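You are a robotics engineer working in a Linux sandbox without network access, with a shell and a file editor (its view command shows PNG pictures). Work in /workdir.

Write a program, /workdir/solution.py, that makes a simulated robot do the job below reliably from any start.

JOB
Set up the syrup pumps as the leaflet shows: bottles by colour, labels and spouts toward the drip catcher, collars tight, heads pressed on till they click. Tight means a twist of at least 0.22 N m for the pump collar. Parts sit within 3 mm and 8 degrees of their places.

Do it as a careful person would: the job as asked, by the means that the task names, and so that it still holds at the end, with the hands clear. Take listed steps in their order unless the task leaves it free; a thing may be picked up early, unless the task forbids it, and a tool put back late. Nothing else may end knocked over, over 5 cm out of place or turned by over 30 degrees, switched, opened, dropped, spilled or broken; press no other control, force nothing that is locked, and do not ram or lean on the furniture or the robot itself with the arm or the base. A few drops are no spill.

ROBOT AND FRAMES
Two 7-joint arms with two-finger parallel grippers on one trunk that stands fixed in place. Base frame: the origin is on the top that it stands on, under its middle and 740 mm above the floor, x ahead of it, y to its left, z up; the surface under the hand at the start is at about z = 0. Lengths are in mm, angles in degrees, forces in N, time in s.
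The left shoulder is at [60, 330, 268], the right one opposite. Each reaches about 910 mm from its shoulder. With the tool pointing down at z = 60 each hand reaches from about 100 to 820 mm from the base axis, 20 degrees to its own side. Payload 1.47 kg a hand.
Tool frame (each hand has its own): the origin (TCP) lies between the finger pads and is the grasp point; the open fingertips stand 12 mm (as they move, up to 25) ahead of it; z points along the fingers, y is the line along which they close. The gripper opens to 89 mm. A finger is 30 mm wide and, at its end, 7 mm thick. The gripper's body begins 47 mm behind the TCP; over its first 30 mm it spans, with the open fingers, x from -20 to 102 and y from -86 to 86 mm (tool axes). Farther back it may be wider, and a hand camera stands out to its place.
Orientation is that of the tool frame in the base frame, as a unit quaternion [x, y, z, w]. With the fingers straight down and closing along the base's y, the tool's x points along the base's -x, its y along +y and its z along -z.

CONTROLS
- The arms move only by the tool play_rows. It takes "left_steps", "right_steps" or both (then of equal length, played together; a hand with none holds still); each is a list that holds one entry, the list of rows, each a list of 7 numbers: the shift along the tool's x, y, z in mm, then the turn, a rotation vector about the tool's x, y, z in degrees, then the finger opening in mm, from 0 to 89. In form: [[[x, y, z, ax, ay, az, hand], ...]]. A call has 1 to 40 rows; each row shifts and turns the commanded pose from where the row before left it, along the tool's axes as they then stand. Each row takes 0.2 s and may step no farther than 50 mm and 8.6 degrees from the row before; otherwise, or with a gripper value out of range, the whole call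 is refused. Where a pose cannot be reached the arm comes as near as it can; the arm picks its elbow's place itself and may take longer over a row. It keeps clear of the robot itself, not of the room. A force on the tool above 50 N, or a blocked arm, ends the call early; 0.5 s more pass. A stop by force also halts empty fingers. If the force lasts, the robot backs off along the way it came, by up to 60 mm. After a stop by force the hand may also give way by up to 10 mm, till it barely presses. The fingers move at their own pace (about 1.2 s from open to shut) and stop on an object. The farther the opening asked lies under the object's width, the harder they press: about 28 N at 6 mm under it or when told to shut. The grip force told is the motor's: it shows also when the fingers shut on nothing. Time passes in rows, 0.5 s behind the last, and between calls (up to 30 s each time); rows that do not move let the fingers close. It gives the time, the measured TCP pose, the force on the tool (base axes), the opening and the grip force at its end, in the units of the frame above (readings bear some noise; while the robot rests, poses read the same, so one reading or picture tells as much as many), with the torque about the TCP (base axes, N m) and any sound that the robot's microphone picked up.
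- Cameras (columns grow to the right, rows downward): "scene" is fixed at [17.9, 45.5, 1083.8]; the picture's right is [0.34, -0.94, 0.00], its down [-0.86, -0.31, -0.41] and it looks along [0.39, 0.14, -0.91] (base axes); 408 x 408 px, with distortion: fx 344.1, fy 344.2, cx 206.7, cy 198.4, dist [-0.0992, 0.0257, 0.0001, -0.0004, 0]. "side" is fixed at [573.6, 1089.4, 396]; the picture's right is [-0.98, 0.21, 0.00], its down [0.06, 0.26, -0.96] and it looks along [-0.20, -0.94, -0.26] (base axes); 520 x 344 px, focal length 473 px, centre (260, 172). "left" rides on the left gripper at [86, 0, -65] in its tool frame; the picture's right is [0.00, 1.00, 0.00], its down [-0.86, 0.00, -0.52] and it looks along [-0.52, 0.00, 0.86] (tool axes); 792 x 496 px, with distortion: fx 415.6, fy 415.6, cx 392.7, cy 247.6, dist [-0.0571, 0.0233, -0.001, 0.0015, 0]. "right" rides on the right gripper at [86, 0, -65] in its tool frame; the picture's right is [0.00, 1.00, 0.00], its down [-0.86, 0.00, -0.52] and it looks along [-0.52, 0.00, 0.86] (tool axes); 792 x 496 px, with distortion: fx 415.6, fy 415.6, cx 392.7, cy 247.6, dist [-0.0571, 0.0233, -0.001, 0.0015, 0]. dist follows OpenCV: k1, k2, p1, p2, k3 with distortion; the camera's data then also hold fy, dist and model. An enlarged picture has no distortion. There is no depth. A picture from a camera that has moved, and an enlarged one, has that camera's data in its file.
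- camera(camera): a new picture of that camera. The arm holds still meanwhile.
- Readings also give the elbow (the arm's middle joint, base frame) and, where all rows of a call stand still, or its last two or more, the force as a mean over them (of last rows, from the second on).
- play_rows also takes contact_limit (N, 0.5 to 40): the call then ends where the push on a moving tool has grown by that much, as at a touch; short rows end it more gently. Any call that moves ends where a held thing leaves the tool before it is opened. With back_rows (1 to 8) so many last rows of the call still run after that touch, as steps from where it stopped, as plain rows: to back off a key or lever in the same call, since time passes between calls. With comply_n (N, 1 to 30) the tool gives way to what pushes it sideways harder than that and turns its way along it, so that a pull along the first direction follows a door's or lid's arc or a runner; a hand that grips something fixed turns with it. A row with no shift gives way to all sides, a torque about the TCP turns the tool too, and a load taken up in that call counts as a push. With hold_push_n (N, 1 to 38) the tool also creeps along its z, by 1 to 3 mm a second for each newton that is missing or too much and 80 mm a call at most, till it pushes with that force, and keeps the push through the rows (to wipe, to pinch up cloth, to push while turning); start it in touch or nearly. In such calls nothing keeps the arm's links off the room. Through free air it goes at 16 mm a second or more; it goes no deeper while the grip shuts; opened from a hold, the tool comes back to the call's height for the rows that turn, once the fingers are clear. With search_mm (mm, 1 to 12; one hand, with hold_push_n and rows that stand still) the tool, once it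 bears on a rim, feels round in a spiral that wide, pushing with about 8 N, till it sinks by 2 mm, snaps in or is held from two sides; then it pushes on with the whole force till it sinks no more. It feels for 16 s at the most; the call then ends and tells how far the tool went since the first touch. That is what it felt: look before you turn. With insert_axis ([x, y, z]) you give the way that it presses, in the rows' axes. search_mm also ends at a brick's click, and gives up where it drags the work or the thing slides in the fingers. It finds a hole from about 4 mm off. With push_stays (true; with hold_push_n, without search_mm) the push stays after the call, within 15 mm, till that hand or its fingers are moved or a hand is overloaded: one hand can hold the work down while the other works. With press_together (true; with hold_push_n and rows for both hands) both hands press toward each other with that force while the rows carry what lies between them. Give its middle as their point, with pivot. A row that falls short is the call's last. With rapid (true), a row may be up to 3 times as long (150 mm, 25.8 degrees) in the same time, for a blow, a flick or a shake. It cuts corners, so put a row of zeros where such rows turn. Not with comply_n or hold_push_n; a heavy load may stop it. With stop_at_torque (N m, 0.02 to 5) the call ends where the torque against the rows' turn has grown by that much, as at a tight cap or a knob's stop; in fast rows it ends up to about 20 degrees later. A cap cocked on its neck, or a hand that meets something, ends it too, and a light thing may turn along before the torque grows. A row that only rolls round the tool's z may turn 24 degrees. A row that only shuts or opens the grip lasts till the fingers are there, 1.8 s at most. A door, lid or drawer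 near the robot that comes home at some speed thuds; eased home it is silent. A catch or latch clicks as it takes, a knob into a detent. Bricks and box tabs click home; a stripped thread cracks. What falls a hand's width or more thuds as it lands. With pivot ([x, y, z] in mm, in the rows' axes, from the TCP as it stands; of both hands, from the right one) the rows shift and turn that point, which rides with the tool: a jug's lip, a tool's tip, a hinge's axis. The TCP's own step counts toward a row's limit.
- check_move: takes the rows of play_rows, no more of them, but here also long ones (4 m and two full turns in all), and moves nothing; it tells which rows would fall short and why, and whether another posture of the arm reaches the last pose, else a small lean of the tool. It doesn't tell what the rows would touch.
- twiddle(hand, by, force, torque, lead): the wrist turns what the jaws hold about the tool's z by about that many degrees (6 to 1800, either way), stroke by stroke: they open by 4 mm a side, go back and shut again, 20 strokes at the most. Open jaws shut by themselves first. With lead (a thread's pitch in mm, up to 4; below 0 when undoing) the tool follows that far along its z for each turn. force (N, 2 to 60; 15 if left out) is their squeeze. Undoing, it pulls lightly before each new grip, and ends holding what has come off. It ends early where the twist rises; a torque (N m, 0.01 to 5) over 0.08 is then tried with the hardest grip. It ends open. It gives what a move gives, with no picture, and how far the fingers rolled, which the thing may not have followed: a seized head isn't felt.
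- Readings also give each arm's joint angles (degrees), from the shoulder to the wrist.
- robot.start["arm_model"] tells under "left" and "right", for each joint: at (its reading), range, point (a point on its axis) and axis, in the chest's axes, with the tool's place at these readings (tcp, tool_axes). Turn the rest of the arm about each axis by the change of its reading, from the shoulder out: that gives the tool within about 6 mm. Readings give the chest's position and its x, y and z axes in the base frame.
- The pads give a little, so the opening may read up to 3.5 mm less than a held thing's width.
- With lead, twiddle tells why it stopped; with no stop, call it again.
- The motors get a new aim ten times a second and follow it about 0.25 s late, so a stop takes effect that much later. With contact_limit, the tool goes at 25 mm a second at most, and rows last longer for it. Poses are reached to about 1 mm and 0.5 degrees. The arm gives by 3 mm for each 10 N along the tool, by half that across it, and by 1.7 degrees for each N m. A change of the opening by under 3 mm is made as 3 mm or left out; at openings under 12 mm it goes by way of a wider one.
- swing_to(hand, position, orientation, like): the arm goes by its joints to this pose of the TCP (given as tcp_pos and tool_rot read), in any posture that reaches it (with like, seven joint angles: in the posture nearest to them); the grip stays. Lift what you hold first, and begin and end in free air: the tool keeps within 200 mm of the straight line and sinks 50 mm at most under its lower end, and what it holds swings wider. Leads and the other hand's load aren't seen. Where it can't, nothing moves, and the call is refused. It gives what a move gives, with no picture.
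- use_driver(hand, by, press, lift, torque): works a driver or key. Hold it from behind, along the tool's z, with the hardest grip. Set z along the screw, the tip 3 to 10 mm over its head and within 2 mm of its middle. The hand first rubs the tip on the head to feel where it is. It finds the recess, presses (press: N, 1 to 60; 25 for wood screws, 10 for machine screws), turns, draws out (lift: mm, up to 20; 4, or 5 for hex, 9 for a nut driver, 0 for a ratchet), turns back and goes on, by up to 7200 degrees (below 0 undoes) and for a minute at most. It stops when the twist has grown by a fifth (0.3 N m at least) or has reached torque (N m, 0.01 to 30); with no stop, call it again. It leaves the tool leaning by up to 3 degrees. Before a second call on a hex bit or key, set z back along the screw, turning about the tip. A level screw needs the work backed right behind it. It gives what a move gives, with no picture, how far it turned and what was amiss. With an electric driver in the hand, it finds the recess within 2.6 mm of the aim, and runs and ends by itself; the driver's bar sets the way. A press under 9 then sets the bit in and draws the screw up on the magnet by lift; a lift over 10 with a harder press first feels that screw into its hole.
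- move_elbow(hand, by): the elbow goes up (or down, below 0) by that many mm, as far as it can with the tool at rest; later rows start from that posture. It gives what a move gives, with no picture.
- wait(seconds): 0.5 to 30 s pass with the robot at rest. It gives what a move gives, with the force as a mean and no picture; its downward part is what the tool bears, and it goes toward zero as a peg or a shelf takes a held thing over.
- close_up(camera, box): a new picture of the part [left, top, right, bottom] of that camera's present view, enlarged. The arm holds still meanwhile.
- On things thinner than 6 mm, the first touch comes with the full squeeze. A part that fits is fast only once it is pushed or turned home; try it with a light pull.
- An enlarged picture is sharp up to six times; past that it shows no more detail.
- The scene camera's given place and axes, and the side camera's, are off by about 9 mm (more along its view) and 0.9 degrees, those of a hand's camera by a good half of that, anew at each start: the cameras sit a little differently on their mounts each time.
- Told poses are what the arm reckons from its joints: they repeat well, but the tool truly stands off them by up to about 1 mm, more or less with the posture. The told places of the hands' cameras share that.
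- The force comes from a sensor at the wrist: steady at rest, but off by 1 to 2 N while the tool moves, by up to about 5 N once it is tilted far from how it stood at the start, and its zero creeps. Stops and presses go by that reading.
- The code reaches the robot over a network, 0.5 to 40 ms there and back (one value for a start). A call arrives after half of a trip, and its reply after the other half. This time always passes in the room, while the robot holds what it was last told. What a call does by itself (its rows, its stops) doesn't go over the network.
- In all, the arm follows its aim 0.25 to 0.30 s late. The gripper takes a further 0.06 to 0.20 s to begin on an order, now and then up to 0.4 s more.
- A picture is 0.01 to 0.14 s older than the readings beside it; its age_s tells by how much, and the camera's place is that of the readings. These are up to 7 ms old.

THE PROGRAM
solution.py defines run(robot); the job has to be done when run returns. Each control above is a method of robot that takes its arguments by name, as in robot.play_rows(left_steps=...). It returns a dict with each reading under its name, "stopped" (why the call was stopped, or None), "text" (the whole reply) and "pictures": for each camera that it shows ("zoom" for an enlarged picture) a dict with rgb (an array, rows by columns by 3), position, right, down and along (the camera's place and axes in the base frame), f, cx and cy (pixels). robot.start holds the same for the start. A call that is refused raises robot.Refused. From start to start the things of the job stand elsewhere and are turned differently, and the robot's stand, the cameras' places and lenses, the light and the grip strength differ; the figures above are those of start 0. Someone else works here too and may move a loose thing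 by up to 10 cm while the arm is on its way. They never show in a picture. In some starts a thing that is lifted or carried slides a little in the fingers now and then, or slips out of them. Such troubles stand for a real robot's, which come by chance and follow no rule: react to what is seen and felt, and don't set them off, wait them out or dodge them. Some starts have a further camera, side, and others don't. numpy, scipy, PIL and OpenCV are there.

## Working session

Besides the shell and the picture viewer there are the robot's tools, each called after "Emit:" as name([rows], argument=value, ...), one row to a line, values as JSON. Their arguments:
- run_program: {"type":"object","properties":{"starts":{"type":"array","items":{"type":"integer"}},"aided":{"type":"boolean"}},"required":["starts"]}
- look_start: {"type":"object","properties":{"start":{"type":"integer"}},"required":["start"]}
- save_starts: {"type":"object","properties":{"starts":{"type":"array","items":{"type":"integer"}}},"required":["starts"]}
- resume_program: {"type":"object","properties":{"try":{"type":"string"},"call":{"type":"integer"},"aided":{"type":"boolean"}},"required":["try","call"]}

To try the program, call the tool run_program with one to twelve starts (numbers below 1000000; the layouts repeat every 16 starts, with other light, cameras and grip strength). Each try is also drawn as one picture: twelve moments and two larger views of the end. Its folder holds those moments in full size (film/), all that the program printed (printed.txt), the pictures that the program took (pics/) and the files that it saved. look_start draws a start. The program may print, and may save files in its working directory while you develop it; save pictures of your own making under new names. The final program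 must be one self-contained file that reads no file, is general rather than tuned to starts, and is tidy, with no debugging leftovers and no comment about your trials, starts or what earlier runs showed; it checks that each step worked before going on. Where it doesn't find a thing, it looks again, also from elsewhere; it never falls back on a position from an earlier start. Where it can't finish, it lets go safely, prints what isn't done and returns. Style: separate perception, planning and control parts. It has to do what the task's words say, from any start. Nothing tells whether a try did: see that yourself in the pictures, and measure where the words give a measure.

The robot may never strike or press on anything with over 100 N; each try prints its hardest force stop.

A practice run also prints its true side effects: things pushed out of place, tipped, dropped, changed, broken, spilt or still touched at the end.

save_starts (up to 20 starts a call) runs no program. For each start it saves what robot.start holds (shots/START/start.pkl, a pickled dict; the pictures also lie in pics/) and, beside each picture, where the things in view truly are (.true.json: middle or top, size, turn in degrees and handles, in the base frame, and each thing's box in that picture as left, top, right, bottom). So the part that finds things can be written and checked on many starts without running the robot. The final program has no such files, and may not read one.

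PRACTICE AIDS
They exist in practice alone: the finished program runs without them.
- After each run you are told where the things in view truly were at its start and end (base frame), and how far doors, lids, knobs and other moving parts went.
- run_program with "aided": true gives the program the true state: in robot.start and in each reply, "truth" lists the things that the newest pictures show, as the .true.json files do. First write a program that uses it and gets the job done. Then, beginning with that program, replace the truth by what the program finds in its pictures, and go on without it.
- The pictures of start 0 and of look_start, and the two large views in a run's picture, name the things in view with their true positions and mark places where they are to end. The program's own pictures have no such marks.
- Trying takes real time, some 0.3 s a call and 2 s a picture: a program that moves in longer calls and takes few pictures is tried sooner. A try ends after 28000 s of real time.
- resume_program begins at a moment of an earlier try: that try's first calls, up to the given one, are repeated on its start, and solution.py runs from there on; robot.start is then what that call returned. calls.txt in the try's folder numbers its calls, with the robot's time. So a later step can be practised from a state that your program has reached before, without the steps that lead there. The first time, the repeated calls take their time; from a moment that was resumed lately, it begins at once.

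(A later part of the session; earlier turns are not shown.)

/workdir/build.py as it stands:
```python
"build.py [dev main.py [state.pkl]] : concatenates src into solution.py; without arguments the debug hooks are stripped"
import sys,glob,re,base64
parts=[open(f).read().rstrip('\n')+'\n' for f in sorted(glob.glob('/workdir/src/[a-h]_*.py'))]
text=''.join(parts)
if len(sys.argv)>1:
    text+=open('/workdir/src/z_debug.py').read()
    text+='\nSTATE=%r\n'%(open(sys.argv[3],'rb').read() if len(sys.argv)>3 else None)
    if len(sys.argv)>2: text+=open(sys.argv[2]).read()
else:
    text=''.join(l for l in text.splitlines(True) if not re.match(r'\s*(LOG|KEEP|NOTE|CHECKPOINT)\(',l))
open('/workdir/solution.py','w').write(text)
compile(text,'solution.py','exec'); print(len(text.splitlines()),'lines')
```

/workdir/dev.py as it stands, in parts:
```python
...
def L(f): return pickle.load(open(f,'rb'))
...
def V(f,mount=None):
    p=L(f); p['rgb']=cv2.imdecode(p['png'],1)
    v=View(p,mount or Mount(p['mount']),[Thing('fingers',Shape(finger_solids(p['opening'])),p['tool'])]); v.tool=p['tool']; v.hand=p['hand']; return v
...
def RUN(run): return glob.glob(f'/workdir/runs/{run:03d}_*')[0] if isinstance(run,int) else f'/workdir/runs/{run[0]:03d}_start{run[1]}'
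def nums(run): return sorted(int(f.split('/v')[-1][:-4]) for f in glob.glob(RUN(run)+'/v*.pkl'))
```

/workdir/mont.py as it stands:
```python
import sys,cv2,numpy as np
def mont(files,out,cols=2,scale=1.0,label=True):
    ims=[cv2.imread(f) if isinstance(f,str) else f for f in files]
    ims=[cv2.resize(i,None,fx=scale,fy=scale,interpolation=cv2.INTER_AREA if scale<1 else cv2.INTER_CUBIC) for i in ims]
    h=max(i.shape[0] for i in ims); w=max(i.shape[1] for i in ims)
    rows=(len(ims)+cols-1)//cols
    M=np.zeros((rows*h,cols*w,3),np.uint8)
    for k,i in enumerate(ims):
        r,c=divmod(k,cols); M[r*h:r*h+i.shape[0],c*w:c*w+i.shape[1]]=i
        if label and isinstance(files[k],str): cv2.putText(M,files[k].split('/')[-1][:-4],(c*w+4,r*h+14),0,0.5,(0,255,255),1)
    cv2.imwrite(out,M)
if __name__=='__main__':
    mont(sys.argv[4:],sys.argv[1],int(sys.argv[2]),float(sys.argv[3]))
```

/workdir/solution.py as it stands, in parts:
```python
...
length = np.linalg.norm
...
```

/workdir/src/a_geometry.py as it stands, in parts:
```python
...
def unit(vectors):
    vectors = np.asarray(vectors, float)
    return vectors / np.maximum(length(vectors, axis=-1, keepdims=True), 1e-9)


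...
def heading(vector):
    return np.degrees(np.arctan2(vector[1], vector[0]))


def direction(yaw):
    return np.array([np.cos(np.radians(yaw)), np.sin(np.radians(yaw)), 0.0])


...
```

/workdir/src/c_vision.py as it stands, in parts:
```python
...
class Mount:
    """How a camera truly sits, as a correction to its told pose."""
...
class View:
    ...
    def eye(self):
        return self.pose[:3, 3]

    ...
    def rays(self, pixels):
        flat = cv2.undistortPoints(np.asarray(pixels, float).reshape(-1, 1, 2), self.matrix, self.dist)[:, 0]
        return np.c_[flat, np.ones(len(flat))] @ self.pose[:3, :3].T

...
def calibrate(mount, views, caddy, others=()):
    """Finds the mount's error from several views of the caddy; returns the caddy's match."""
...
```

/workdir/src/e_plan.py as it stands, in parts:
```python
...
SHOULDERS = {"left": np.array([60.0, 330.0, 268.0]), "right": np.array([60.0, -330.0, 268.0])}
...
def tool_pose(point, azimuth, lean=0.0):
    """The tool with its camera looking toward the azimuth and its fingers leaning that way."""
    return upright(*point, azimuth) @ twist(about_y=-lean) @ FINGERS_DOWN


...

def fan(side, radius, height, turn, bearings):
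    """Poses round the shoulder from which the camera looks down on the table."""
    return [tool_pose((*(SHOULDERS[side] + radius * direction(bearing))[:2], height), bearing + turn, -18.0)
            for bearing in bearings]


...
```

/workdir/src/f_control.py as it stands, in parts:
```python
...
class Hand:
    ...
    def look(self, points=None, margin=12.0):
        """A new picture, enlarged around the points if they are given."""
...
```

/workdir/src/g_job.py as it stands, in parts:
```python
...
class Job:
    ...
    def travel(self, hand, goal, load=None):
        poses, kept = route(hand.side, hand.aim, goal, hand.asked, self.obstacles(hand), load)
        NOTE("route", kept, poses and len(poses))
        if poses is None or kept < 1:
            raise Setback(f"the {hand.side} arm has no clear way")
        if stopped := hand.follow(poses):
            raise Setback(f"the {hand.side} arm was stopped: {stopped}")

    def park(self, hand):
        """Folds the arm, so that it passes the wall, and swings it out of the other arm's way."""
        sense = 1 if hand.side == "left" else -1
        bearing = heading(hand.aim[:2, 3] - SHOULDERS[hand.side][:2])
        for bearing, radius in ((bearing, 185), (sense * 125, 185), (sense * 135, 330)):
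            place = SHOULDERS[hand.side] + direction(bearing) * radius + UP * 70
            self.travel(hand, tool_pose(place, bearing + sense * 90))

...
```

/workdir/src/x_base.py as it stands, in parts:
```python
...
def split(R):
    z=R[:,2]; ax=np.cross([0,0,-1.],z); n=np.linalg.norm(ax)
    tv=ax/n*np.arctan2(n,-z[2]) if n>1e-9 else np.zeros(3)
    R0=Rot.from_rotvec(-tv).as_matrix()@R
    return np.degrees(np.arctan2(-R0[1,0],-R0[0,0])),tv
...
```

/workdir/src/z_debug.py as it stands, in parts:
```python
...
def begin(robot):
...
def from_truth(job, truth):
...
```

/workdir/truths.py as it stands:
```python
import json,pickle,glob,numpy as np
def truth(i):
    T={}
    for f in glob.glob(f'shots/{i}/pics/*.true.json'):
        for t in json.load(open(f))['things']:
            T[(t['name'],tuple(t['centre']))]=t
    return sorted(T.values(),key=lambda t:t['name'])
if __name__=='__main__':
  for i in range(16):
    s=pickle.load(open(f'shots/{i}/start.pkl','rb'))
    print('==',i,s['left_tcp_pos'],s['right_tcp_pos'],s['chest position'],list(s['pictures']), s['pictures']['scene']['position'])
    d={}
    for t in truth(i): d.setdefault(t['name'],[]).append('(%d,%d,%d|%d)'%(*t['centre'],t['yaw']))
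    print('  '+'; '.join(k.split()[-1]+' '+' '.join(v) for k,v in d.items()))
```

View /workdir/v/m.png

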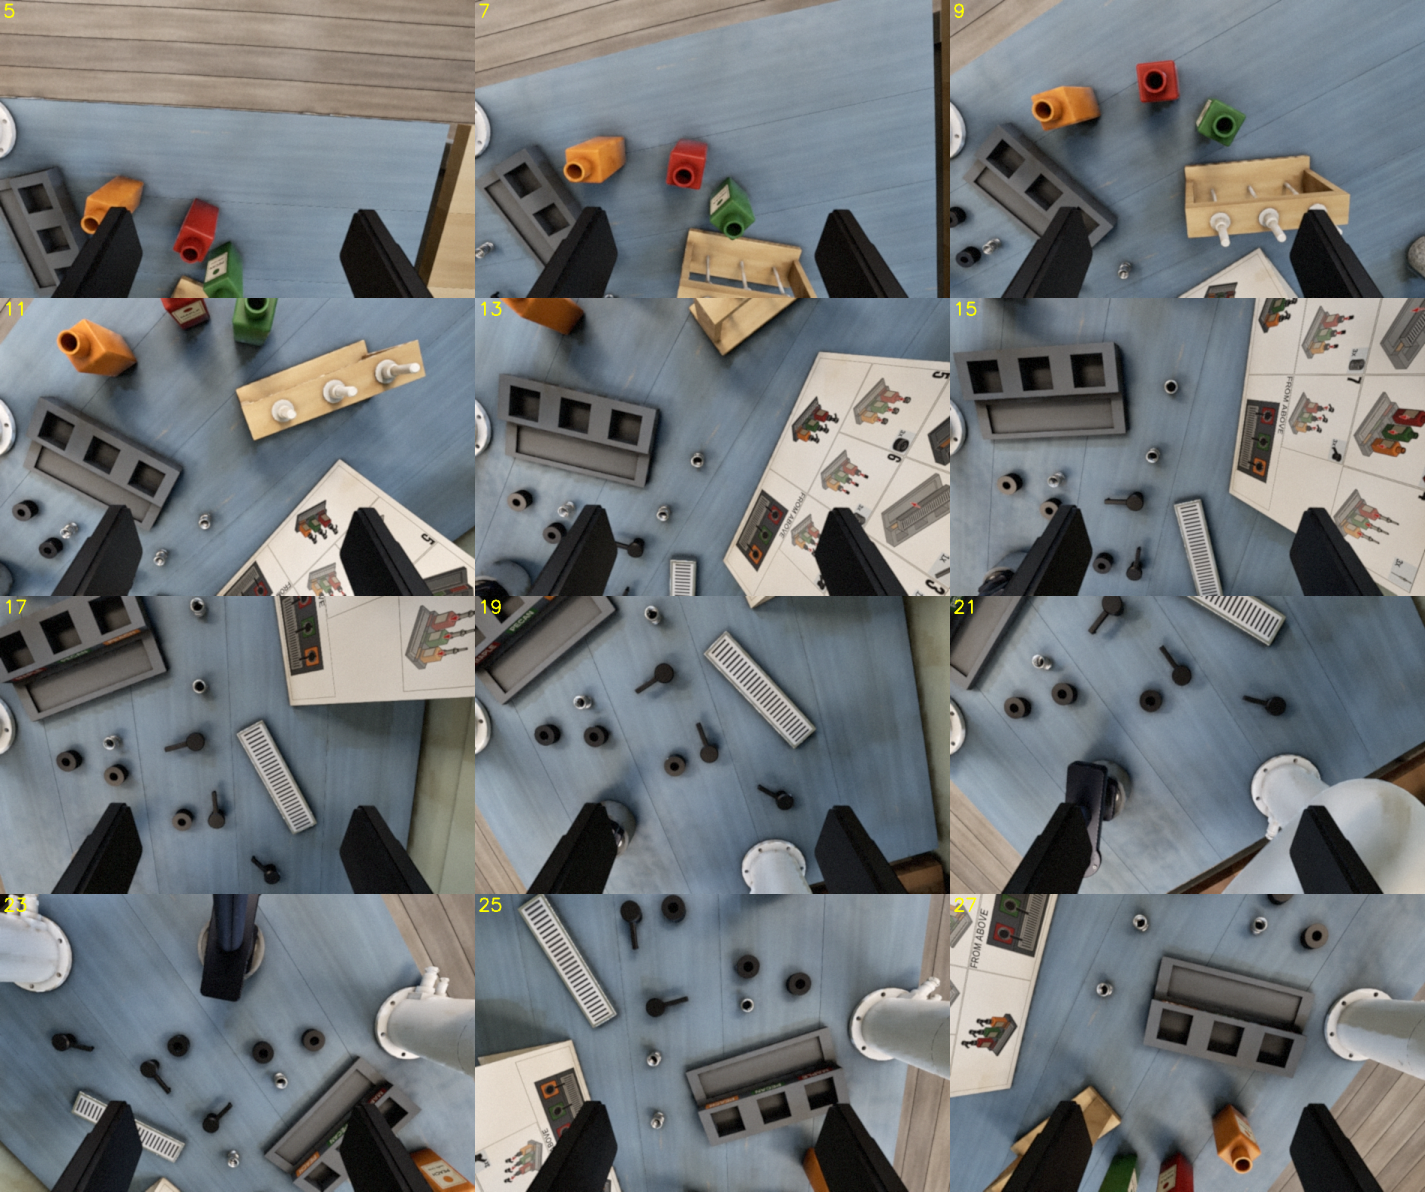

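```bash
cd /workdir && cat > x/d2.py <<'E'
import sys; sys.path.insert(0,'/workdir')
from dev import *
np.set_printoptions(precision=1,suppress=True,linewidth=200)
def load(st,r=19):
    run=(r,st); ns=nums(run); d=RUN(run)
    txt=[l for l in open(d+'/log.txt') if 'calibrated' in l][0]; err=np.array(txt.split('[')[1].split(']')[0].split(),float)
    m=Mount(err); return {n:V(f'{d}/v{n:03d}.pkl',m) for n in ns}
vs=load(0)
def tri(obs):
    A=np.zeros((3,3));b=np.zeros(3)
    for n,p in obs:
        r=unit(vs[n].rays([p])[0]); P=np.eye(3)-np.outer(r,r); A+=P; b+=P@vs[n].eye
    return np.linalg.solve(A,b)
def px(x,y): return ((x%475)/.6,(y%298)/.6)
a=tri([(13,px(820,352)),(11,px(340,460)),(9,px(1258,250)),(27,px(1011,1088))]); b=tri([(13,px(724,562)),(15,px(1230,492)),(17,px(290,704)),(25,px(571,1041))])
print(a,b,length(a-b),heading(b-a))
def plane(n,p,q): r=vs[n].rays([p,q]); return unit(np.cross(r[0],r[1]))
N=np.array([plane(13,px(820,352),px(949,362)),plane(11,px(340,460),px(474,560)),plane(9,px(1258,250),px(1290,290))]); d=np.linalg.svd(N)[2][2]; print(d*100,np.degrees(np.arcsin(d[2])),heading(d))
N=np.array([plane(15,px(1230,492),px(1400,592)),plane(17,px(290,704),px(474,700)),plane(13,px(724,562),px(750,595))]); d=np.linalg.svd(N)[2][2]; print(d*100,np.degrees(np.arcsin(d[2])),heading(d))
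S=L('shots/0/start.pkl')
im=cv2.resize(S['pictures']['scene']['rgb'][...,::-1],None,fx=3,fy=3,interpolation=cv2.INTER_CUBIC); cv2.imwrite('v/m.png',im)
E
python3 x/d2.py; python3 - <<'E'
import sys; sys.path.insert(0,'/workdir')
from dev import *
ims=[L(f'/workdir/shots/{i}/start.pkl')['pictures']['scene']['rgb'][...,::-1] for i in range(16)]
mont(ims,'/workdir/v/a.png',4,1.0)
E
```

```text
[708.  272.5   9.5] [459.6 -61.2   8.8] 415.95491939232977 -126.6599330160177
[ 62.6 -37.   68.7] 43.369713065706655 -30.570736273304252
[ 45.9 -40.7  79. ] 52.16579886576623 -41.58879514355232
```

View /workdir/v/a.png

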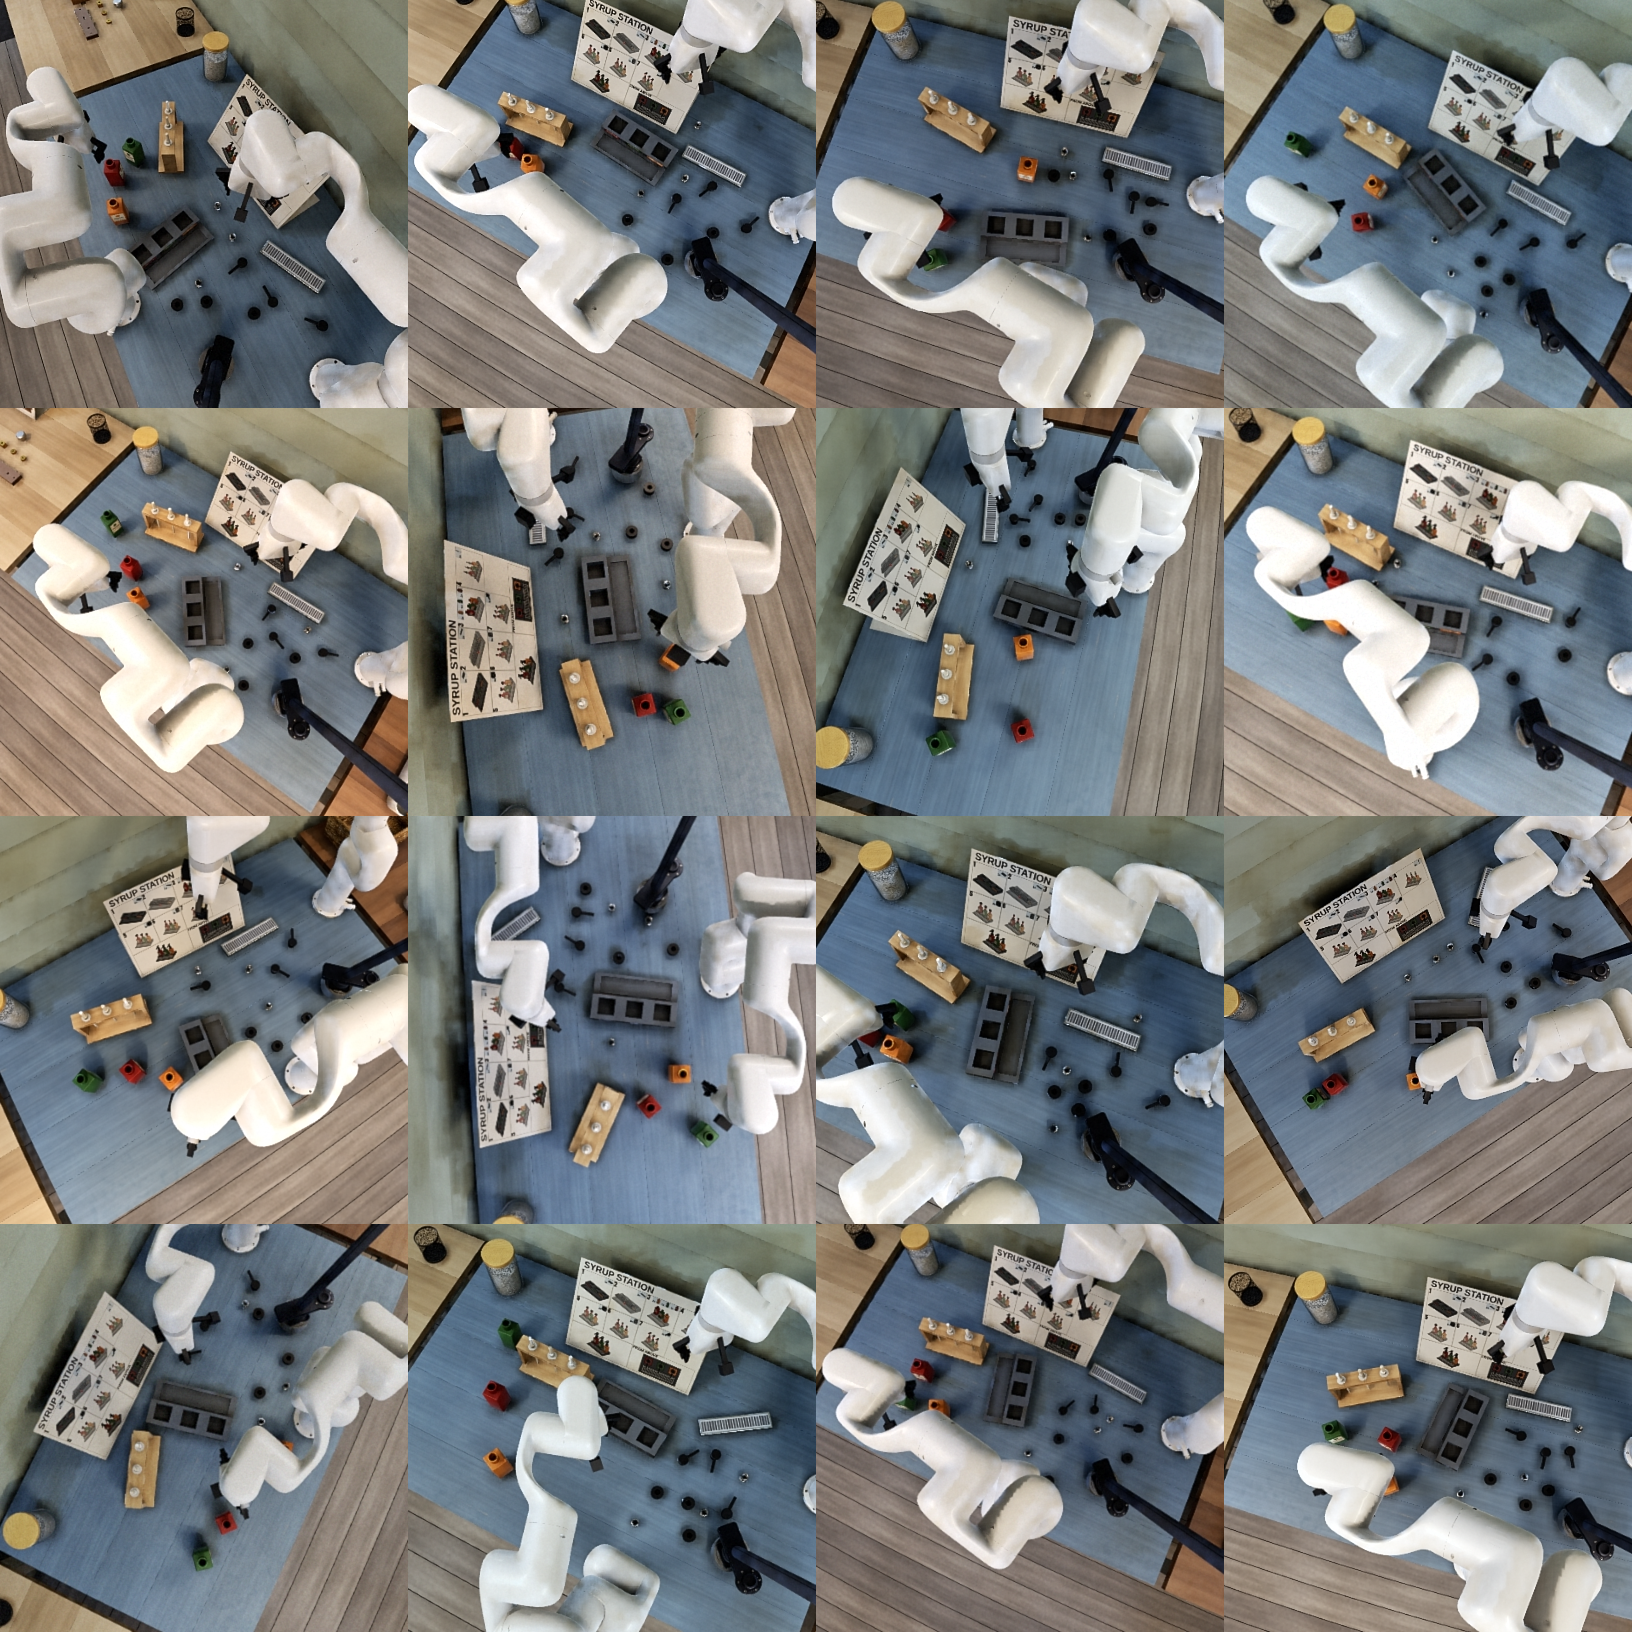

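```bash
cd /workdir && python3 - <<'E'
import re
s=open('src/e_plan.py').read()
s=s.replace('''def fan(side, radius, height, turn, bearings):
    """Poses round the shoulder from which the camera looks down on the table."""
    return [tool_pose((*(SHOULDERS[side] + radius * direction(bearing))[:2], height), bearing + turn, -18.0)
            for bearing in bearings]''','''def fan(side, radius, turn, lean, bearings):
    """Poses round the shoulder, above all things, from which the camera takes in the table."""
    return [tool_pose((*(SHOULDERS[side] + radius * direction(bearing))[:2], 350.0), bearing + turn, lean)
            for bearing in bearings]''')
open('src/e_plan.py','w').write(s)
E
cat > x/s1.py <<'E'
def run(robot):
    job,_=begin(robot); robot=job.robot
    L,R=job.hands['left'],job.hands['right']
    job.park(R)
    T=list(robot.start['truth'])
    for tool in fan('left',470,-45,5,(-5,25,55))+fan('left',470,-90,-18,range(48,-81,-16))+fan('left',300,90,-18,range(-80,49,32)):
        job.travel(L,tool); L.look(); T+=robot.last.get('truth',[])
    pickle.dump(list({(t['name'],tuple(t['centre'])):t for t in T}.values()),open('truth.pkl','wb'))
    from_truth(job, robot.start['truth'])
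    job.calibrate(L)
E
python3 build.py dev x/s1.py && for i in 1 4 5 6 7 8 10 11 12 14 15; do python3 fake.py $i 2>&1 | tail -1; done
```

```text
1313 lines
```

Emit:
run_program(starts=[1,4,5,6,7,8,10,11,12,14,15,3], aided=true)

```text
start 1: the program ran to its end; ended at 60 s after 47 calls; force stops 0; side effects: none; picture: runs/020_start1/film.png
truly, at the start (base frame, mm): syrup caddy middle [424.0, 93.0, 17.0], turned -140.0 degrees; drip catcher middle [290.0, -148.0, 9.0], turned -135.0 degrees; syrup bottle middle [526.0, 479.0, 64.0], turned -120.0 degrees; pump body middle [642.0, 428.0, 99.0], turned -129.0 degrees; pump spring middle [270.0, 115.0, 12.0], turned 139.0 degrees; syrup bottle middle [611.0, 563.0, 64.0], turned 20.0 degrees; pump body middle [601.0, 377.0, 99.0], turned -129.0 degrees; pump spring middle [276.0, -40.0, 12.0], turned 57.0 degrees; syrup bottle middle [445.0, 427.0, 64.0], turned 68.0 degrees; pump body middle [560.0, 327.0, 99.0], turned -129.0 degrees; pump spring middle [441.0, -144.0, 12.0], turned -102.0 degrees; pump collar middle [197.0, 182.0, 10.0], turned -103.0 degrees; pump collar middle [40.0, 98.0, 10.0], turned -147.0 degrees; pump collar middle [78.0, -70.0, 10.0], turned 97.0 degrees; pump head middle [204.0, 25.0, 14.0], turned -136.0 degrees; pump head middle [217.0, -97.0, 14.0], turned -160.0 degrees
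truly, at the end (base frame, mm): syrup caddy middle [424.0, 93.0, 17.0], turned -140.0 degrees; drip catcher middle [290.0, -148.0, 9.0], turned -135.0 degrees; syrup bottle middle [526.0, 479.0, 64.0], turned -120.0 degrees; pump body middle [642.0, 428.0, 99.0], turned -129.0 degrees; pump spring middle [270.0, 115.0, 12.0], turned 139.0 degrees; syrup bottle middle [611.0, 563.0, 64.0], turned 20.0 degrees; pump body middle [601.0, 377.0, 99.0], turned -129.0 degrees; pump spring middle [276.0, -40.0, 12.0], turned 57.0 degrees; syrup bottle middle [445.0, 427.0, 64.0], turned 68.0 degrees; pump body middle [560.0, 327.0, 99.0], turned -129.0 degrees; pump spring middle [441.0, -144.0, 12.0], turned -102.0 degrees; pump collar middle [197.0, 182.0, 10.0], turned -103.0 degrees; pump collar middle [40.0, 98.0, 10.0], turned -147.0 degrees; pump collar middle [78.0, -70.0, 10.0], turned 97.0 degrees; pump head middle [204.0, 25.0, 14.0], turned -136.0 degrees; pump head middle [217.0, -97.0, 14.0], turned -160.0 degrees

start 4: the program ran to its end; ended at 64 s after 49 calls; force stops 0; side effects: none; picture: runs/020_start4/film.png
truly, at the start (base frame, mm): syrup caddy middle [365.0, 234.0, 17.0], turned -5.0 degrees; drip catcher middle [343.0, -111.0, 9.0], turned -132.0 degrees; syrup bottle middle [551.0, 471.0, 64.0], turned 52.0 degrees; pump body middle [732.0, 355.0, 99.0], turned -122.0 degrees; pump spring middle [517.0, 80.0, 12.0], turned -77.0 degrees; syrup bottle middle [751.0, 533.0, 64.0], turned -53.0 degrees; pump body middle [698.0, 300.0, 99.0], turned -122.0 degrees; pump spring middle [237.0, -129.0, 12.0], turned 163.0 degrees; syrup bottle middle [427.0, 457.0, 64.0], turned 115.0 degrees; pump body middle [663.0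, 245.0, 99.0], turned -122.0 degrees; pump spring middle [141.0, 184.0, 12.0], turned -125.0 degrees; pump collar middle [221.0, 94.0, 10.0], turned -103.0 degrees; pump collar middle [80.0, 136.0, 10.0], turned -22.0 degrees; pump collar middle [144.0, -62.0, 10.0], turned 42.0 degrees; pump head middle [318.0, 2.0, 14.0], turned -137.0 degrees; pump head middle [213.0, -8.0, 14.0], turned -61.0 degrees
truly, at the end (base frame, mm): syrup caddy middle [365.0, 234.0, 17.0], turned -5.0 degrees; drip catcher middle [343.0, -111.0, 9.0], turned -132.0 degrees; syrup bottle middle [551.0, 471.0, 64.0], turned 52.0 degrees; pump body middle [732.0, 355.0, 99.0], turned -122.0 degrees; pump spring middle [517.0, 80.0, 12.0], turned -77.0 degrees; syrup bottle middle [751.0, 533.0, 64.0], turned -53.0 degrees; pump body middle [698.0, 300.0, 99.0], turned -122.0 degrees; pump spring middle [237.0, -129.0, 12.0], turned 163.0 degrees; syrup bottle middle [427.0, 457.0, 64.0], turned 115.0 degrees; pump body middle [663.0, 245.0, 99.0], turned -122.0 degrees; pump spring middle [141.0, 184.0, 12.0], turned -125.0 degrees; pump collar middle [221.0, 94.0, 10.0], turned -103.0 degrees; pump collar middle [80.0, 136.0, 10.0], turned -22.0 degrees; pump collar middle [144.0, -62.0, 10.0], turned 42.0 degrees; pump head middle [318.0, 2.0, 14.0], turned -137.0 degrees; pump head middle [213.0, -8.0, 14.0], turned -61.0 degrees

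start 5: the program ran to its end; ended at 61 s after 49 calls; force stops 0; side effects: none; picture: runs/020_start5/film.png
truly, at the start (base frame, mm): syrup caddy middle [394.0, 207.0, 17.0], turned -138.0 degrees; drip catcher middle [295.0, -147.0, 9.0], turned 41.0 degrees; syrup bottle middle [593.0, 452.0, 64.0], turned 49.0 degrees; pump body middle [716.0, 374.0, 99.0], turned -127.0 degrees; pump spring middle [266.0, 321.0, 12.0], turned -26.0 degrees; syrup bottle middle [559.0, 532.0, 64.0], turned 62.0 degrees; pump body middle [677.0, 322.0, 99.0], turned -127.0 degrees; pump spring middle [521.0, 133.0, 12.0], turned -51.0 degrees; syrup bottle middle [446.0, 448.0, 64.0], turned -93.0 degrees; pump body middle [639.0, 270.0, 99.0], turned -127.0 degrees; pump spring middle [257.0, 59.0, 12.0], turned 178.0 degrees; pump collar middle [155.0, 251.0, 10.0], turned 133.0 degrees; pump collar middle [182.0, 139.0, 10.0], turned -21.0 degrees; pump collar middle [22.0, 101.0, 10.0], turned -103.0 degrees; pump head middle [387.0, -5.0, 14.0], turned 80.0 degrees; pump head middle [240.0, -37.0, 14.0], turned -174.0 degrees
truly, at the end (base frame, mm): syrup caddy middle [394.0, 207.0, 17.0], turned -138.0 degrees; drip catcher middle [295.0, -147.0, 9.0], turned 41.0 degrees; syrup bottle middle [593.0, 452.0, 64.0], turned 49.0 degrees; pump body middle [716.0, 374.0, 99.0], turned -127.0 degrees; pump spring middle [266.0, 321.0, 12.0], turned -26.0 degrees; syrup bottle middle [559.0, 532.0, 64.0], turned 62.0 degrees; pump body middle [677.0, 322.0, 99.0], turned -127.0 degrees; pump spring middle [521.0, 133.0, 12.0], turned -51.0 degrees; syrup bottle middle [446.0, 448.0, 64.0], turned -93.0 degrees; pump body middle [639.0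, 270.0, 99.0], turned -127.0 degrees; pump spring middle [257.0, 59.0, 12.0], turned 178.0 degrees; pump collar middle [155.0, 251.0, 10.0], turned 133.0 degrees; pump collar middle [182.0, 139.0, 10.0], turned -21.0 degrees; pump collar middle [22.0, 101.0, 10.0], turned -103.0 degrees; pump head middle [387.0, -5.0, 14.0], turned 80.0 degrees; pump head middle [240.0, -37.0, 14.0], turned -174.0 degrees

start 6: the program ran to its end; ended at 61 s after 49 calls; force stops 0; side effects: none; picture: runs/020_start6/film.png
truly, at the start (base frame, mm): syrup caddy middle [382.0, 278.0, 17.0], turned -49.0 degrees; drip catcher middle [346.0, -102.0, 9.0], turned -123.0 degrees; syrup bottle middle [612.0, 557.0, 64.0], turned 169.0 degrees; pump body middle [748.0, 387.0, 99.0], turned -124.0 degrees; pump spring middle [185.0, 134.0, 12.0], turned 60.0 degrees; syrup bottle middle [818.0, 474.0, 64.0], turned 177.0 degrees; pump body middle [711.0, 334.0, 99.0], turned -124.0 degrees; pump spring middle [502.0, 28.0, 12.0], turned 88.0 degrees; syrup bottle middle [494.0, 361.0, 64.0], turned 69.0 degrees; pump body middle [675.0, 280.0, 99.0], turned -124.0 degrees; pump spring middle [189.0, 224.0, 12.0], turned 79.0 degrees; pump collar middle [303.0, 47.0, 10.0], turned -128.0 degrees; pump collar middle [101.0, 72.0, 10.0], turned 35.0 degrees; pump collar middle [158.0, 34.0, 10.0], turned 152.0 degrees; pump head middle [279.0, -28.0, 14.0], turned -130.0 degrees; pump head middle [201.0, -56.0, 14.0], turned 116.0 degrees
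truly, at the end (base frame, mm): syrup caddy middle [382.0, 278.0, 17.0], turned -49.0 degrees; drip catcher middle [346.0, -102.0, 9.0], turned -123.0 degrees; syrup bottle middle [612.0, 557.0, 64.0], turned 169.0 degrees; pump body middle [748.0, 387.0, 99.0], turned -124.0 degrees; pump spring middle [185.0, 134.0, 12.0], turned 60.0 degrees; syrup bottle middle [818.0, 474.0, 64.0], turned 177.0 degrees; pump body middle [711.0, 334.0, 99.0], turned -124.0 degrees; pump spring middle [502.0, 28.0, 12.0], turned 88.0 degrees; syrup bottle middle [494.0, 361.0, 64.0], turned 69.0 degrees; pump body middle [675.0, 280.0, 99.0], turned -124.0 degrees; pump spring middle [189.0, 224.0, 12.0], turned 79.0 degrees; pump collar middle [303.0, 47.0, 10.0], turned -128.0 degrees; pump collar middle [101.0, 72.0, 10.0], turned 35.0 degrees; pump collar middle [158.0, 34.0, 10.0], turned 152.0 degrees; pump head middle [279.0, -28.0, 14.0], turned -130.0 degrees; pump head middle [201.0, -56.0, 14.0], turned 116.0 degrees

start 7: the program ran to its end; ended at 60 s after 49 calls; force stops 0; side effects: none; picture: runs/020_start7/film.png
truly, at the start (base frame, mm): syrup caddy middle [380.0, 199.0, 17.0], turned -119.0 degrees; drip catcher middle [359.0, -91.0, 9.0], turned -127.0 degrees; syrup bottle middle [572.0, 399.0, 64.0], turned 52.0 degrees; pump body middle [751.0, 353.0, 99.0], turned -139.0 degrees; pump spring middle [551.0, 297.0, 12.0], turned -28.0 degrees; syrup bottle middle [504.0, 529.0, 64.0], turned 109.0 degrees; pump body middle [702.0, 310.0, 99.0], turned -139.0 degrees; pump spring middle [596.0, 212.0, 12.0], turned -100.0 degrees; syrup bottle middle [458.0, 430.0, 64.0], turned 51.0 degrees; pump body middle [653.0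, 268.0, 99.0], turned -139.0 degrees; pump spring middle [158.0, 258.0, 12.0], turned 157.0 degrees; pump collar middle [108.0, 149.0, 10.0], turned -60.0 degrees; pump collar middle [151.0, -2.0, 10.0], turned 2.0 degrees; pump collar middle [167.0, -170.0, 10.0], turned -176.0 degrees; pump head middle [311.0, 2.0, 14.0], turned -140.0 degrees; pump head middle [219.0, 70.0, 14.0], turned -162.0 degrees
truly, at the end (base frame, mm): syrup caddy middle [380.0, 199.0, 17.0], turned -119.0 degrees; drip catcher middle [359.0, -91.0, 9.0], turned -127.0 degrees; syrup bottle middle [572.0, 399.0, 64.0], turned 52.0 degrees; pump body middle [751.0, 353.0, 99.0], turned -139.0 degrees; pump spring middle [551.0, 297.0, 12.0], turned -28.0 degrees; syrup bottle middle [504.0, 529.0, 64.0], turned 109.0 degrees; pump body middle [702.0, 310.0, 99.0], turned -139.0 degrees; pump spring middle [596.0, 212.0, 12.0], turned -100.0 degrees; syrup bottle middle [458.0, 430.0, 64.0], turned 51.0 degrees; pump body middle [653.0, 268.0, 99.0], turned -139.0 degrees; pump spring middle [158.0, 258.0, 12.0], turned 157.0 degrees; pump collar middle [108.0, 149.0, 10.0], turned -60.0 degrees; pump collar middle [151.0, -2.0, 10.0], turned 2.0 degrees; pump collar middle [167.0, -170.0, 10.0], turned -176.0 degrees; pump head middle [311.0, 2.0, 14.0], turned -140.0 degrees; pump head middle [219.0, 70.0, 14.0], turned -162.0 degrees

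start 8: the program ran to its end; ended at 60 s after 49 calls; force stops 0; side effects: none; picture: runs/020_start8/film.png
truly, at the start (base frame, mm): syrup caddy middle [359.0, 340.0, 17.0], turned -56.0 degrees; drip catcher middle [325.0, -113.0, 9.0], turned -135.0 degrees; syrup bottle middle [587.0, 447.0, 64.0], turned -34.0 degrees; pump body middle [754.0, 328.0, 99.0], turned -149.0 degrees; pump spring middle [477.0, 59.0, 12.0], turned 53.0 degrees; syrup bottle middle [715.0, 506.0, 64.0], turned 67.0 degrees; pump body middle [698.0, 295.0, 99.0], turned -149.0 degrees; pump spring middle [216.0, 130.0, 12.0], turned 8.0 degrees; syrup bottle middle [467.0, 441.0, 64.0], turned 146.0 degrees; pump body middle [642.0, 261.0, 99.0], turned -149.0 degrees; pump spring middle [306.0, 14.0, 12.0], turned -43.0 degrees; pump collar middle [256.0, 233.0, 10.0], turned 173.0 degrees; pump collar middle [163.0, 258.0, 10.0], turned 143.0 degrees; pump collar middle [80.0, 142.0, 10.0], turned -103.0 degrees; pump head middle [453.0, 118.0, 14.0], turned 117.0 degrees; pump head middle [199.0, 1.0, 14.0], turned -108.0 degrees
truly, at the end (base frame, mm): syrup caddy middle [359.0, 340.0, 17.0], turned -56.0 degrees; drip catcher middle [325.0, -113.0, 9.0], turned -135.0 degrees; syrup bottle middle [587.0, 447.0, 64.0], turned -34.0 degrees; pump body middle [754.0, 328.0, 99.0], turned -149.0 degrees; pump spring middle [477.0, 59.0, 12.0], turned 53.0 degrees; syrup bottle middle [715.0, 506.0, 64.0], turned 67.0 degrees; pump body middle [698.0, 295.0, 99.0], turned -149.0 degrees; pump spring middle [216.0, 130.0, 12.0], turned 8.0 degrees; syrup bottle middle [467.0, 441.0, 64.0], turned 146.0 degrees; pump body middle [642.0, 261.0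, 99.0], turned -149.0 degrees; pump spring middle [306.0, 14.0, 12.0], turned -43.0 degrees; pump collar middle [256.0, 233.0, 10.0], turned 173.0 degrees; pump collar middle [163.0, 258.0, 10.0], turned 143.0 degrees; pump collar middle [80.0, 142.0, 10.0], turned -103.0 degrees; pump head middle [453.0, 118.0, 14.0], turned 117.0 degrees; pump head middle [199.0, 1.0, 14.0], turned -108.0 degrees

start 10: the program ran to its end; ended at 61 s after 49 calls; force stops 0; side effects: none; picture: runs/020_start10/film.png
truly, at the start (base frame, mm): syrup caddy middle [377.0, 132.0, 17.0], turned -33.0 degrees; drip catcher middle [280.0, -139.0, 9.0], turned -134.0 degrees; syrup bottle middle [513.0, 486.0, 64.0], turned 128.0 degrees; pump body middle [687.0, 292.0, 99.0], turned -146.0 degrees; pump spring middle [83.0, 99.0, 12.0], turned -81.0 degrees; syrup bottle middle [523.0, 380.0, 64.0], turned -145.0 degrees; pump body middle [632.0, 256.0, 99.0], turned -146.0 degrees; pump spring middle [212.0, 4.0, 12.0], turned -140.0 degrees; syrup bottle middle [432.0, 414.0, 64.0], turned -131.0 degrees; pump body middle [578.0, 220.0, 99.0], turned -146.0 degrees; pump spring middle [272.0, -249.0, 12.0], turned -138.0 degrees; pump collar middle [152.0, -26.0, 10.0], turned -151.0 degrees; pump collar middle [170.0, 59.0, 10.0], turned 180.0 degrees; pump collar middle [101.0, 17.0, 10.0], turned -134.0 degrees; pump head middle [260.0, 39.0, 14.0], turned -137.0 degrees; pump head middle [172.0, -130.0, 14.0], turned 55.0 degrees
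truly, at the end (base frame, mm): syrup caddy middle [377.0, 132.0, 17.0], turned -33.0 degrees; drip catcher middle [280.0, -139.0, 9.0], turned -134.0 degrees; syrup bottle middle [513.0, 486.0, 64.0], turned 128.0 degrees; pump body middle [687.0, 292.0, 99.0], turned -146.0 degrees; pump spring middle [83.0, 99.0, 12.0], turned -81.0 degrees; syrup bottle middle [523.0, 380.0, 64.0], turned -145.0 degrees; pump body middle [632.0, 256.0, 99.0], turned -146.0 degrees; pump spring middle [212.0, 4.0, 12.0], turned -140.0 degrees; syrup bottle middle [432.0, 414.0, 64.0], turned -131.0 degrees; pump body middle [578.0, 220.0, 99.0], turned -146.0 degrees; pump spring middle [272.0, -249.0, 12.0], turned -138.0 degrees; pump collar middle [152.0, -26.0, 10.0], turned -151.0 degrees; pump collar middle [170.0, 59.0, 10.0], turned 180.0 degrees; pump collar middle [101.0, 17.0, 10.0], turned -134.0 degrees; pump head middle [260.0, 39.0, 14.0], turned -137.0 degrees; pump head middle [172.0, -130.0, 14.0], turned 55.0 degrees

start 11: the program ran to its end; ended at 61 s after 49 calls; force stops 0; side effects: none; picture: runs/020_start11/film.png
truly, at the start (base frame, mm): syrup caddy middle [360.0, 251.0, 17.0], turned 14.0 degrees; drip catcher middle [331.0, -199.0, 9.0], turned 85.0 degrees; syrup bottle middle [669.0, 533.0, 64.0], turned 52.0 degrees; pump body middle [751.0, 418.0, 99.0], turned -139.0 degrees; pump spring middle [524.0, 138.0, 12.0], turned 163.0 degrees; syrup bottle middle [719.0, 590.0, 64.0], turned -38.0 degrees; pump body middle [702.0, 375.0, 99.0], turned -139.0 degrees; pump spring middle [407.0, 3.0, 12.0], turned -149.0 degrees; syrup bottle middle [422.0, 466.0, 64.0], turned 24.0 degrees; pump body middle [653.0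, 332.0, 99.0], turned -139.0 degrees; pump spring middle [445.0, 54.0, 12.0], turned -19.0 degrees; pump collar middle [168.0, 148.0, 10.0], turned -15.0 degrees; pump collar middle [207.0, 29.0, 10.0], turned -44.0 degrees; pump collar middle [101.0, 64.0, 10.0], turned -76.0 degrees; pump head middle [308.0, 8.0, 14.0], turned -141.0 degrees; pump head middle [252.0, -92.0, 14.0], turned 140.0 degrees
truly, at the end (base frame, mm): syrup caddy middle [360.0, 251.0, 17.0], turned 14.0 degrees; drip catcher middle [331.0, -199.0, 9.0], turned 85.0 degrees; syrup bottle middle [669.0, 533.0, 64.0], turned 52.0 degrees; pump body middle [751.0, 418.0, 99.0], turned -139.0 degrees; pump spring middle [524.0, 138.0, 12.0], turned 163.0 degrees; syrup bottle middle [719.0, 590.0, 64.0], turned -38.0 degrees; pump body middle [702.0, 375.0, 99.0], turned -139.0 degrees; pump spring middle [407.0, 3.0, 12.0], turned -149.0 degrees; syrup bottle middle [422.0, 466.0, 64.0], turned 24.0 degrees; pump body middle [653.0, 332.0, 99.0], turned -139.0 degrees; pump spring middle [445.0, 54.0, 12.0], turned -19.0 degrees; pump collar middle [168.0, 148.0, 10.0], turned -15.0 degrees; pump collar middle [207.0, 29.0, 10.0], turned -44.0 degrees; pump collar middle [101.0, 64.0, 10.0], turned -76.0 degrees; pump head middle [308.0, 8.0, 14.0], turned -141.0 degrees; pump head middle [252.0, -92.0, 14.0], turned 140.0 degrees

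start 12: the program ran to its end; ended at 63 s after 49 calls; force stops 0; side effects: none; picture: runs/020_start12/film.png
truly, at the start (base frame, mm): syrup caddy middle [412.0, 177.0, 17.0], turned -33.0 degrees; drip catcher middle [313.0, -182.0, 9.0], turned -153.0 degrees; syrup bottle middle [432.0, 534.0, 64.0], turned -177.0 degrees; pump body middle [647.0, 360.0, 99.0], turned -115.0 degrees; pump spring middle [222.0, 284.0, 12.0], turned -63.0 degrees; syrup bottle middle [532.0, 611.0, 64.0], turned -96.0 degrees; pump body middle [619.0, 302.0, 99.0], turned -115.0 degrees; pump spring middle [107.0, 205.0, 12.0], turned -79.0 degrees; syrup bottle middle [201.0, 390.0, 64.0], turned -33.0 degrees; pump body middle [592.0, 243.0, 99.0], turned -115.0 degrees; pump spring middle [134.0, -93.0, 12.0], turned 42.0 degrees; pump collar middle [193.0, 197.0, 10.0], turned -109.0 degrees; pump collar middle [67.0, 124.0, 10.0], turned -137.0 degrees; pump collar middle [104.0, -48.0, 10.0], turned -77.0 degrees; pump head middle [356.0, 5.0, 14.0], turned -97.0 degrees; pump head middle [264.0, -66.0, 14.0], turned -88.0 degrees
truly, at the end (base frame, mm): syrup caddy middle [412.0, 177.0, 17.0], turned -33.0 degrees; drip catcher middle [313.0, -182.0, 9.0], turned -153.0 degrees; syrup bottle middle [432.0, 534.0, 64.0], turned -177.0 degrees; pump body middle [647.0, 360.0, 99.0], turned -115.0 degrees; pump spring middle [222.0, 284.0, 12.0], turned -63.0 degrees; syrup bottle middle [532.0, 611.0, 64.0], turned -96.0 degrees; pump body middle [619.0, 302.0, 99.0], turned -115.0 degrees; pump spring middle [107.0, 205.0, 12.0], turned -79.0 degrees; syrup bottle middle [201.0, 390.0, 64.0], turned -33.0 degrees; pump body middle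 [592.0, 243.0, 99.0], turned -115.0 degrees; pump spring middle [134.0, -93.0, 12.0], turned 42.0 degrees; pump collar middle [193.0, 197.0, 10.0], turned -109.0 degrees; pump collar middle [67.0, 124.0, 10.0], turned -137.0 degrees; pump collar middle [104.0, -48.0, 10.0], turned -77.0 degrees; pump head middle [356.0, 5.0, 14.0], turned -97.0 degrees; pump head middle [264.0, -66.0, 14.0], turned -88.0 degrees

start 14: the program ran to its end; ended at 64 s after 49 calls; force stops 0; side effects: none; picture: runs/020_start14/film.png
truly, at the start (base frame, mm): syrup caddy middle [417.0, 182.0, 17.0], turned 149.0 degrees; drip catcher middle [306.0, -192.0, 9.0], turned -140.0 degrees; syrup bottle middle [571.0, 452.0, 64.0], turned -126.0 degrees; pump body middle [680.0, 363.0, 99.0], turned -128.0 degrees; pump spring middle [174.0, -56.0, 12.0], turned -67.0 degrees; syrup bottle middle [493.0, 543.0, 64.0], turned -123.0 degrees; pump body middle [640.0, 312.0, 99.0], turned -128.0 degrees; pump spring middle [192.0, -111.0, 12.0], turned 142.0 degrees; syrup bottle middle [418.0, 438.0, 64.0], turned 70.0 degrees; pump body middle [600.0, 260.0, 99.0], turned -128.0 degrees; pump spring middle [180.0, 204.0, 12.0], turned -128.0 degrees; pump collar middle [190.0, 84.0, 10.0], turned 33.0 degrees; pump collar middle [67.0, 168.0, 10.0], turned 58.0 degrees; pump collar middle [44.0, -117.0, 10.0], turned -152.0 degrees; pump head middle [284.0, 19.0, 14.0], turned 22.0 degrees; pump head middle [260.0, -80.0, 14.0], turned 60.0 degrees
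truly, at the end (base frame, mm): syrup caddy middle [417.0, 182.0, 17.0], turned 149.0 degrees; drip catcher middle [306.0, -192.0, 9.0], turned -140.0 degrees; syrup bottle middle [571.0, 452.0, 64.0], turned -126.0 degrees; pump body middle [680.0, 363.0, 99.0], turned -128.0 degrees; pump spring middle [174.0, -56.0, 12.0], turned -67.0 degrees; syrup bottle middle [493.0, 543.0, 64.0], turned -123.0 degrees; pump body middle [640.0, 312.0, 99.0], turned -128.0 degrees; pump spring middle [192.0, -111.0, 12.0], turned 142.0 degrees; syrup bottle middle [418.0, 438.0, 64.0], turned 70.0 degrees; pump body middle [600.0, 260.0, 99.0], turned -128.0 degrees; pump spring middle [180.0, 204.0, 12.0], turned -128.0 degrees; pump collar middle [190.0, 84.0, 10.0], turned 33.0 degrees; pump collar middle [67.0, 168.0, 10.0], turned 58.0 degrees; pump collar middle [44.0, -117.0, 10.0], turned -152.0 degrees; pump head middle [284.0, 19.0, 14.0], turned 22.0 degrees; pump head middle [260.0, -80.0, 14.0], turned 60.0 degrees

start 15: the program ran to its end; ended at 60 s after 49 calls; force stops 0; side effects: none; picture: runs/020_start15/film.png
truly, at the start (base frame, mm): syrup caddy middle [456.0, 172.0, 17.0], turned 125.0 degrees; drip catcher middle [365.0, -107.0, 9.0], turned -133.0 degrees; syrup bottle middle [506.0, 372.0, 64.0], turned -147.0 degrees; pump body middle [724.0, 412.0, 99.0], turned -110.0 degrees; pump spring middle [237.0, -183.0, 12.0], turned -145.0 degrees; syrup bottle middle [611.0, 511.0, 64.0], turned -99.0 degrees; pump body middle [702.0, 351.0, 99.0], turned -110.0 degrees; pump spring middle [255.0, 264.0, 12.0], turned -100.0 degrees; syrup bottle middle [388.0, 444.0, 64.0], turned 81.0 degrees; pump body middle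 [680.0, 290.0, 99.0], turned -110.0 degrees; pump spring middle [198.0, 61.0, 12.0], turned 73.0 degrees; pump collar middle [247.0, 158.0, 10.0], turned -167.0 degrees; pump collar middle [122.0, 104.0, 10.0], turned -136.0 degrees; pump collar middle [123.0, 17.0, 10.0], turned -144.0 degrees; pump head middle [330.0, 11.0, 14.0], turned 126.0 degrees; pump head middle [216.0, -25.0, 14.0], turned -137.0 degrees
truly, at the end (base frame, mm): syrup caddy middle [456.0, 172.0, 17.0], turned 125.0 degrees; drip catcher middle [365.0, -107.0, 9.0], turned -133.0 degrees; syrup bottle middle [506.0, 372.0, 64.0], turned -147.0 degrees; pump body middle [724.0, 412.0, 99.0], turned -110.0 degrees; pump spring middle [237.0, -183.0, 12.0], turned -145.0 degrees; syrup bottle middle [611.0, 511.0, 64.0], turned -99.0 degrees; pump body middle [702.0, 351.0, 99.0], turned -110.0 degrees; pump spring middle [255.0, 264.0, 12.0], turned -100.0 degrees; syrup bottle middle [388.0, 444.0, 64.0], turned 81.0 degrees; pump body middle [680.0, 290.0, 99.0], turned -110.0 degrees; pump spring middle [198.0, 61.0, 12.0], turned 73.0 degrees; pump collar middle [247.0, 158.0, 10.0], turned -167.0 degrees; pump collar middle [122.0, 104.0, 10.0], turned -136.0 degrees; pump collar middle [123.0, 17.0, 10.0], turned -144.0 degrees; pump head middle [330.0, 11.0, 14.0], turned 126.0 degrees; pump head middle [216.0, -25.0, 14.0], turned -137.0 degrees

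start 3: the program ran to its end; ended at 61 s after 49 calls; force stops 0; side effects: none; picture: runs/020_start3/film.png
truly, at the start (base frame, mm): syrup caddy middle [444.0, 181.0, 17.0], turned -156.0 degrees; drip catcher middle [325.0, -113.0, 9.0], turned -135.0 degrees; syrup bottle middle [410.0, 453.0, 64.0], turned -5.0 degrees; pump body middle [719.0, 392.0, 99.0], turned -137.0 degrees; pump spring middle [186.0, 228.0, 12.0], turned 21.0 degrees; syrup bottle middle [715.0, 598.0, 64.0], turned -125.0 degrees; pump body middle [671.0, 348.0, 99.0], turned -137.0 degrees; pump spring middle [302.0, 250.0, 12.0], turned 72.0 degrees; syrup bottle middle [509.0, 386.0, 64.0], turned -48.0 degrees; pump body middle [623.0, 304.0, 99.0], turned -137.0 degrees; pump spring middle [35.0, 163.0, 12.0], turned -126.0 degrees; pump collar middle [195.0, 127.0, 10.0], turned 101.0 degrees; pump collar middle [100.0, 133.0, 10.0], turned -39.0 degrees; pump collar middle [116.0, 55.0, 10.0], turned -85.0 degrees; pump head middle [282.0, 43.0, 14.0], turned -151.0 degrees; pump head middle [204.0, -38.0, 14.0], turned -170.0 degrees
truly, at the end (base frame, mm): syrup caddy middle [444.0, 181.0, 17.0], turned -156.0 degrees; drip catcher middle [325.0, -113.0, 9.0], turned -135.0 degrees; syrup bottle middle [410.0, 453.0, 64.0], turned -5.0 degrees; pump body middle [719.0, 392.0, 99.0], turned -137.0 degrees; pump spring middle [186.0, 228.0, 12.0], turned 21.0 degrees; syrup bottle middle [715.0, 598.0, 64.0], turned -125.0 degrees; pump body middle [671.0, 348.0, 99.0], turned -137.0 degrees; pump spring middle [302.0, 250.0, 12.0], turned 72.0 degrees; syrup bottle middle [509.0, 386.0, 64.0], turned -48.0 degrees; pump body middle [623.0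, 304.0, 99.0], turned -137.0 degrees; pump spring middle [35.0, 163.0, 12.0], turned -126.0 degrees; pump collar middle [195.0, 127.0, 10.0], turned 101.0 degrees; pump collar middle [100.0, 133.0, 10.0], turned -39.0 degrees; pump collar middle [116.0, 55.0, 10.0], turned -85.0 degrees; pump head middle [282.0, 43.0, 14.0], turned -151.0 degrees; pump head middle [204.0, -38.0, 14.0], turned -170.0 degrees
```

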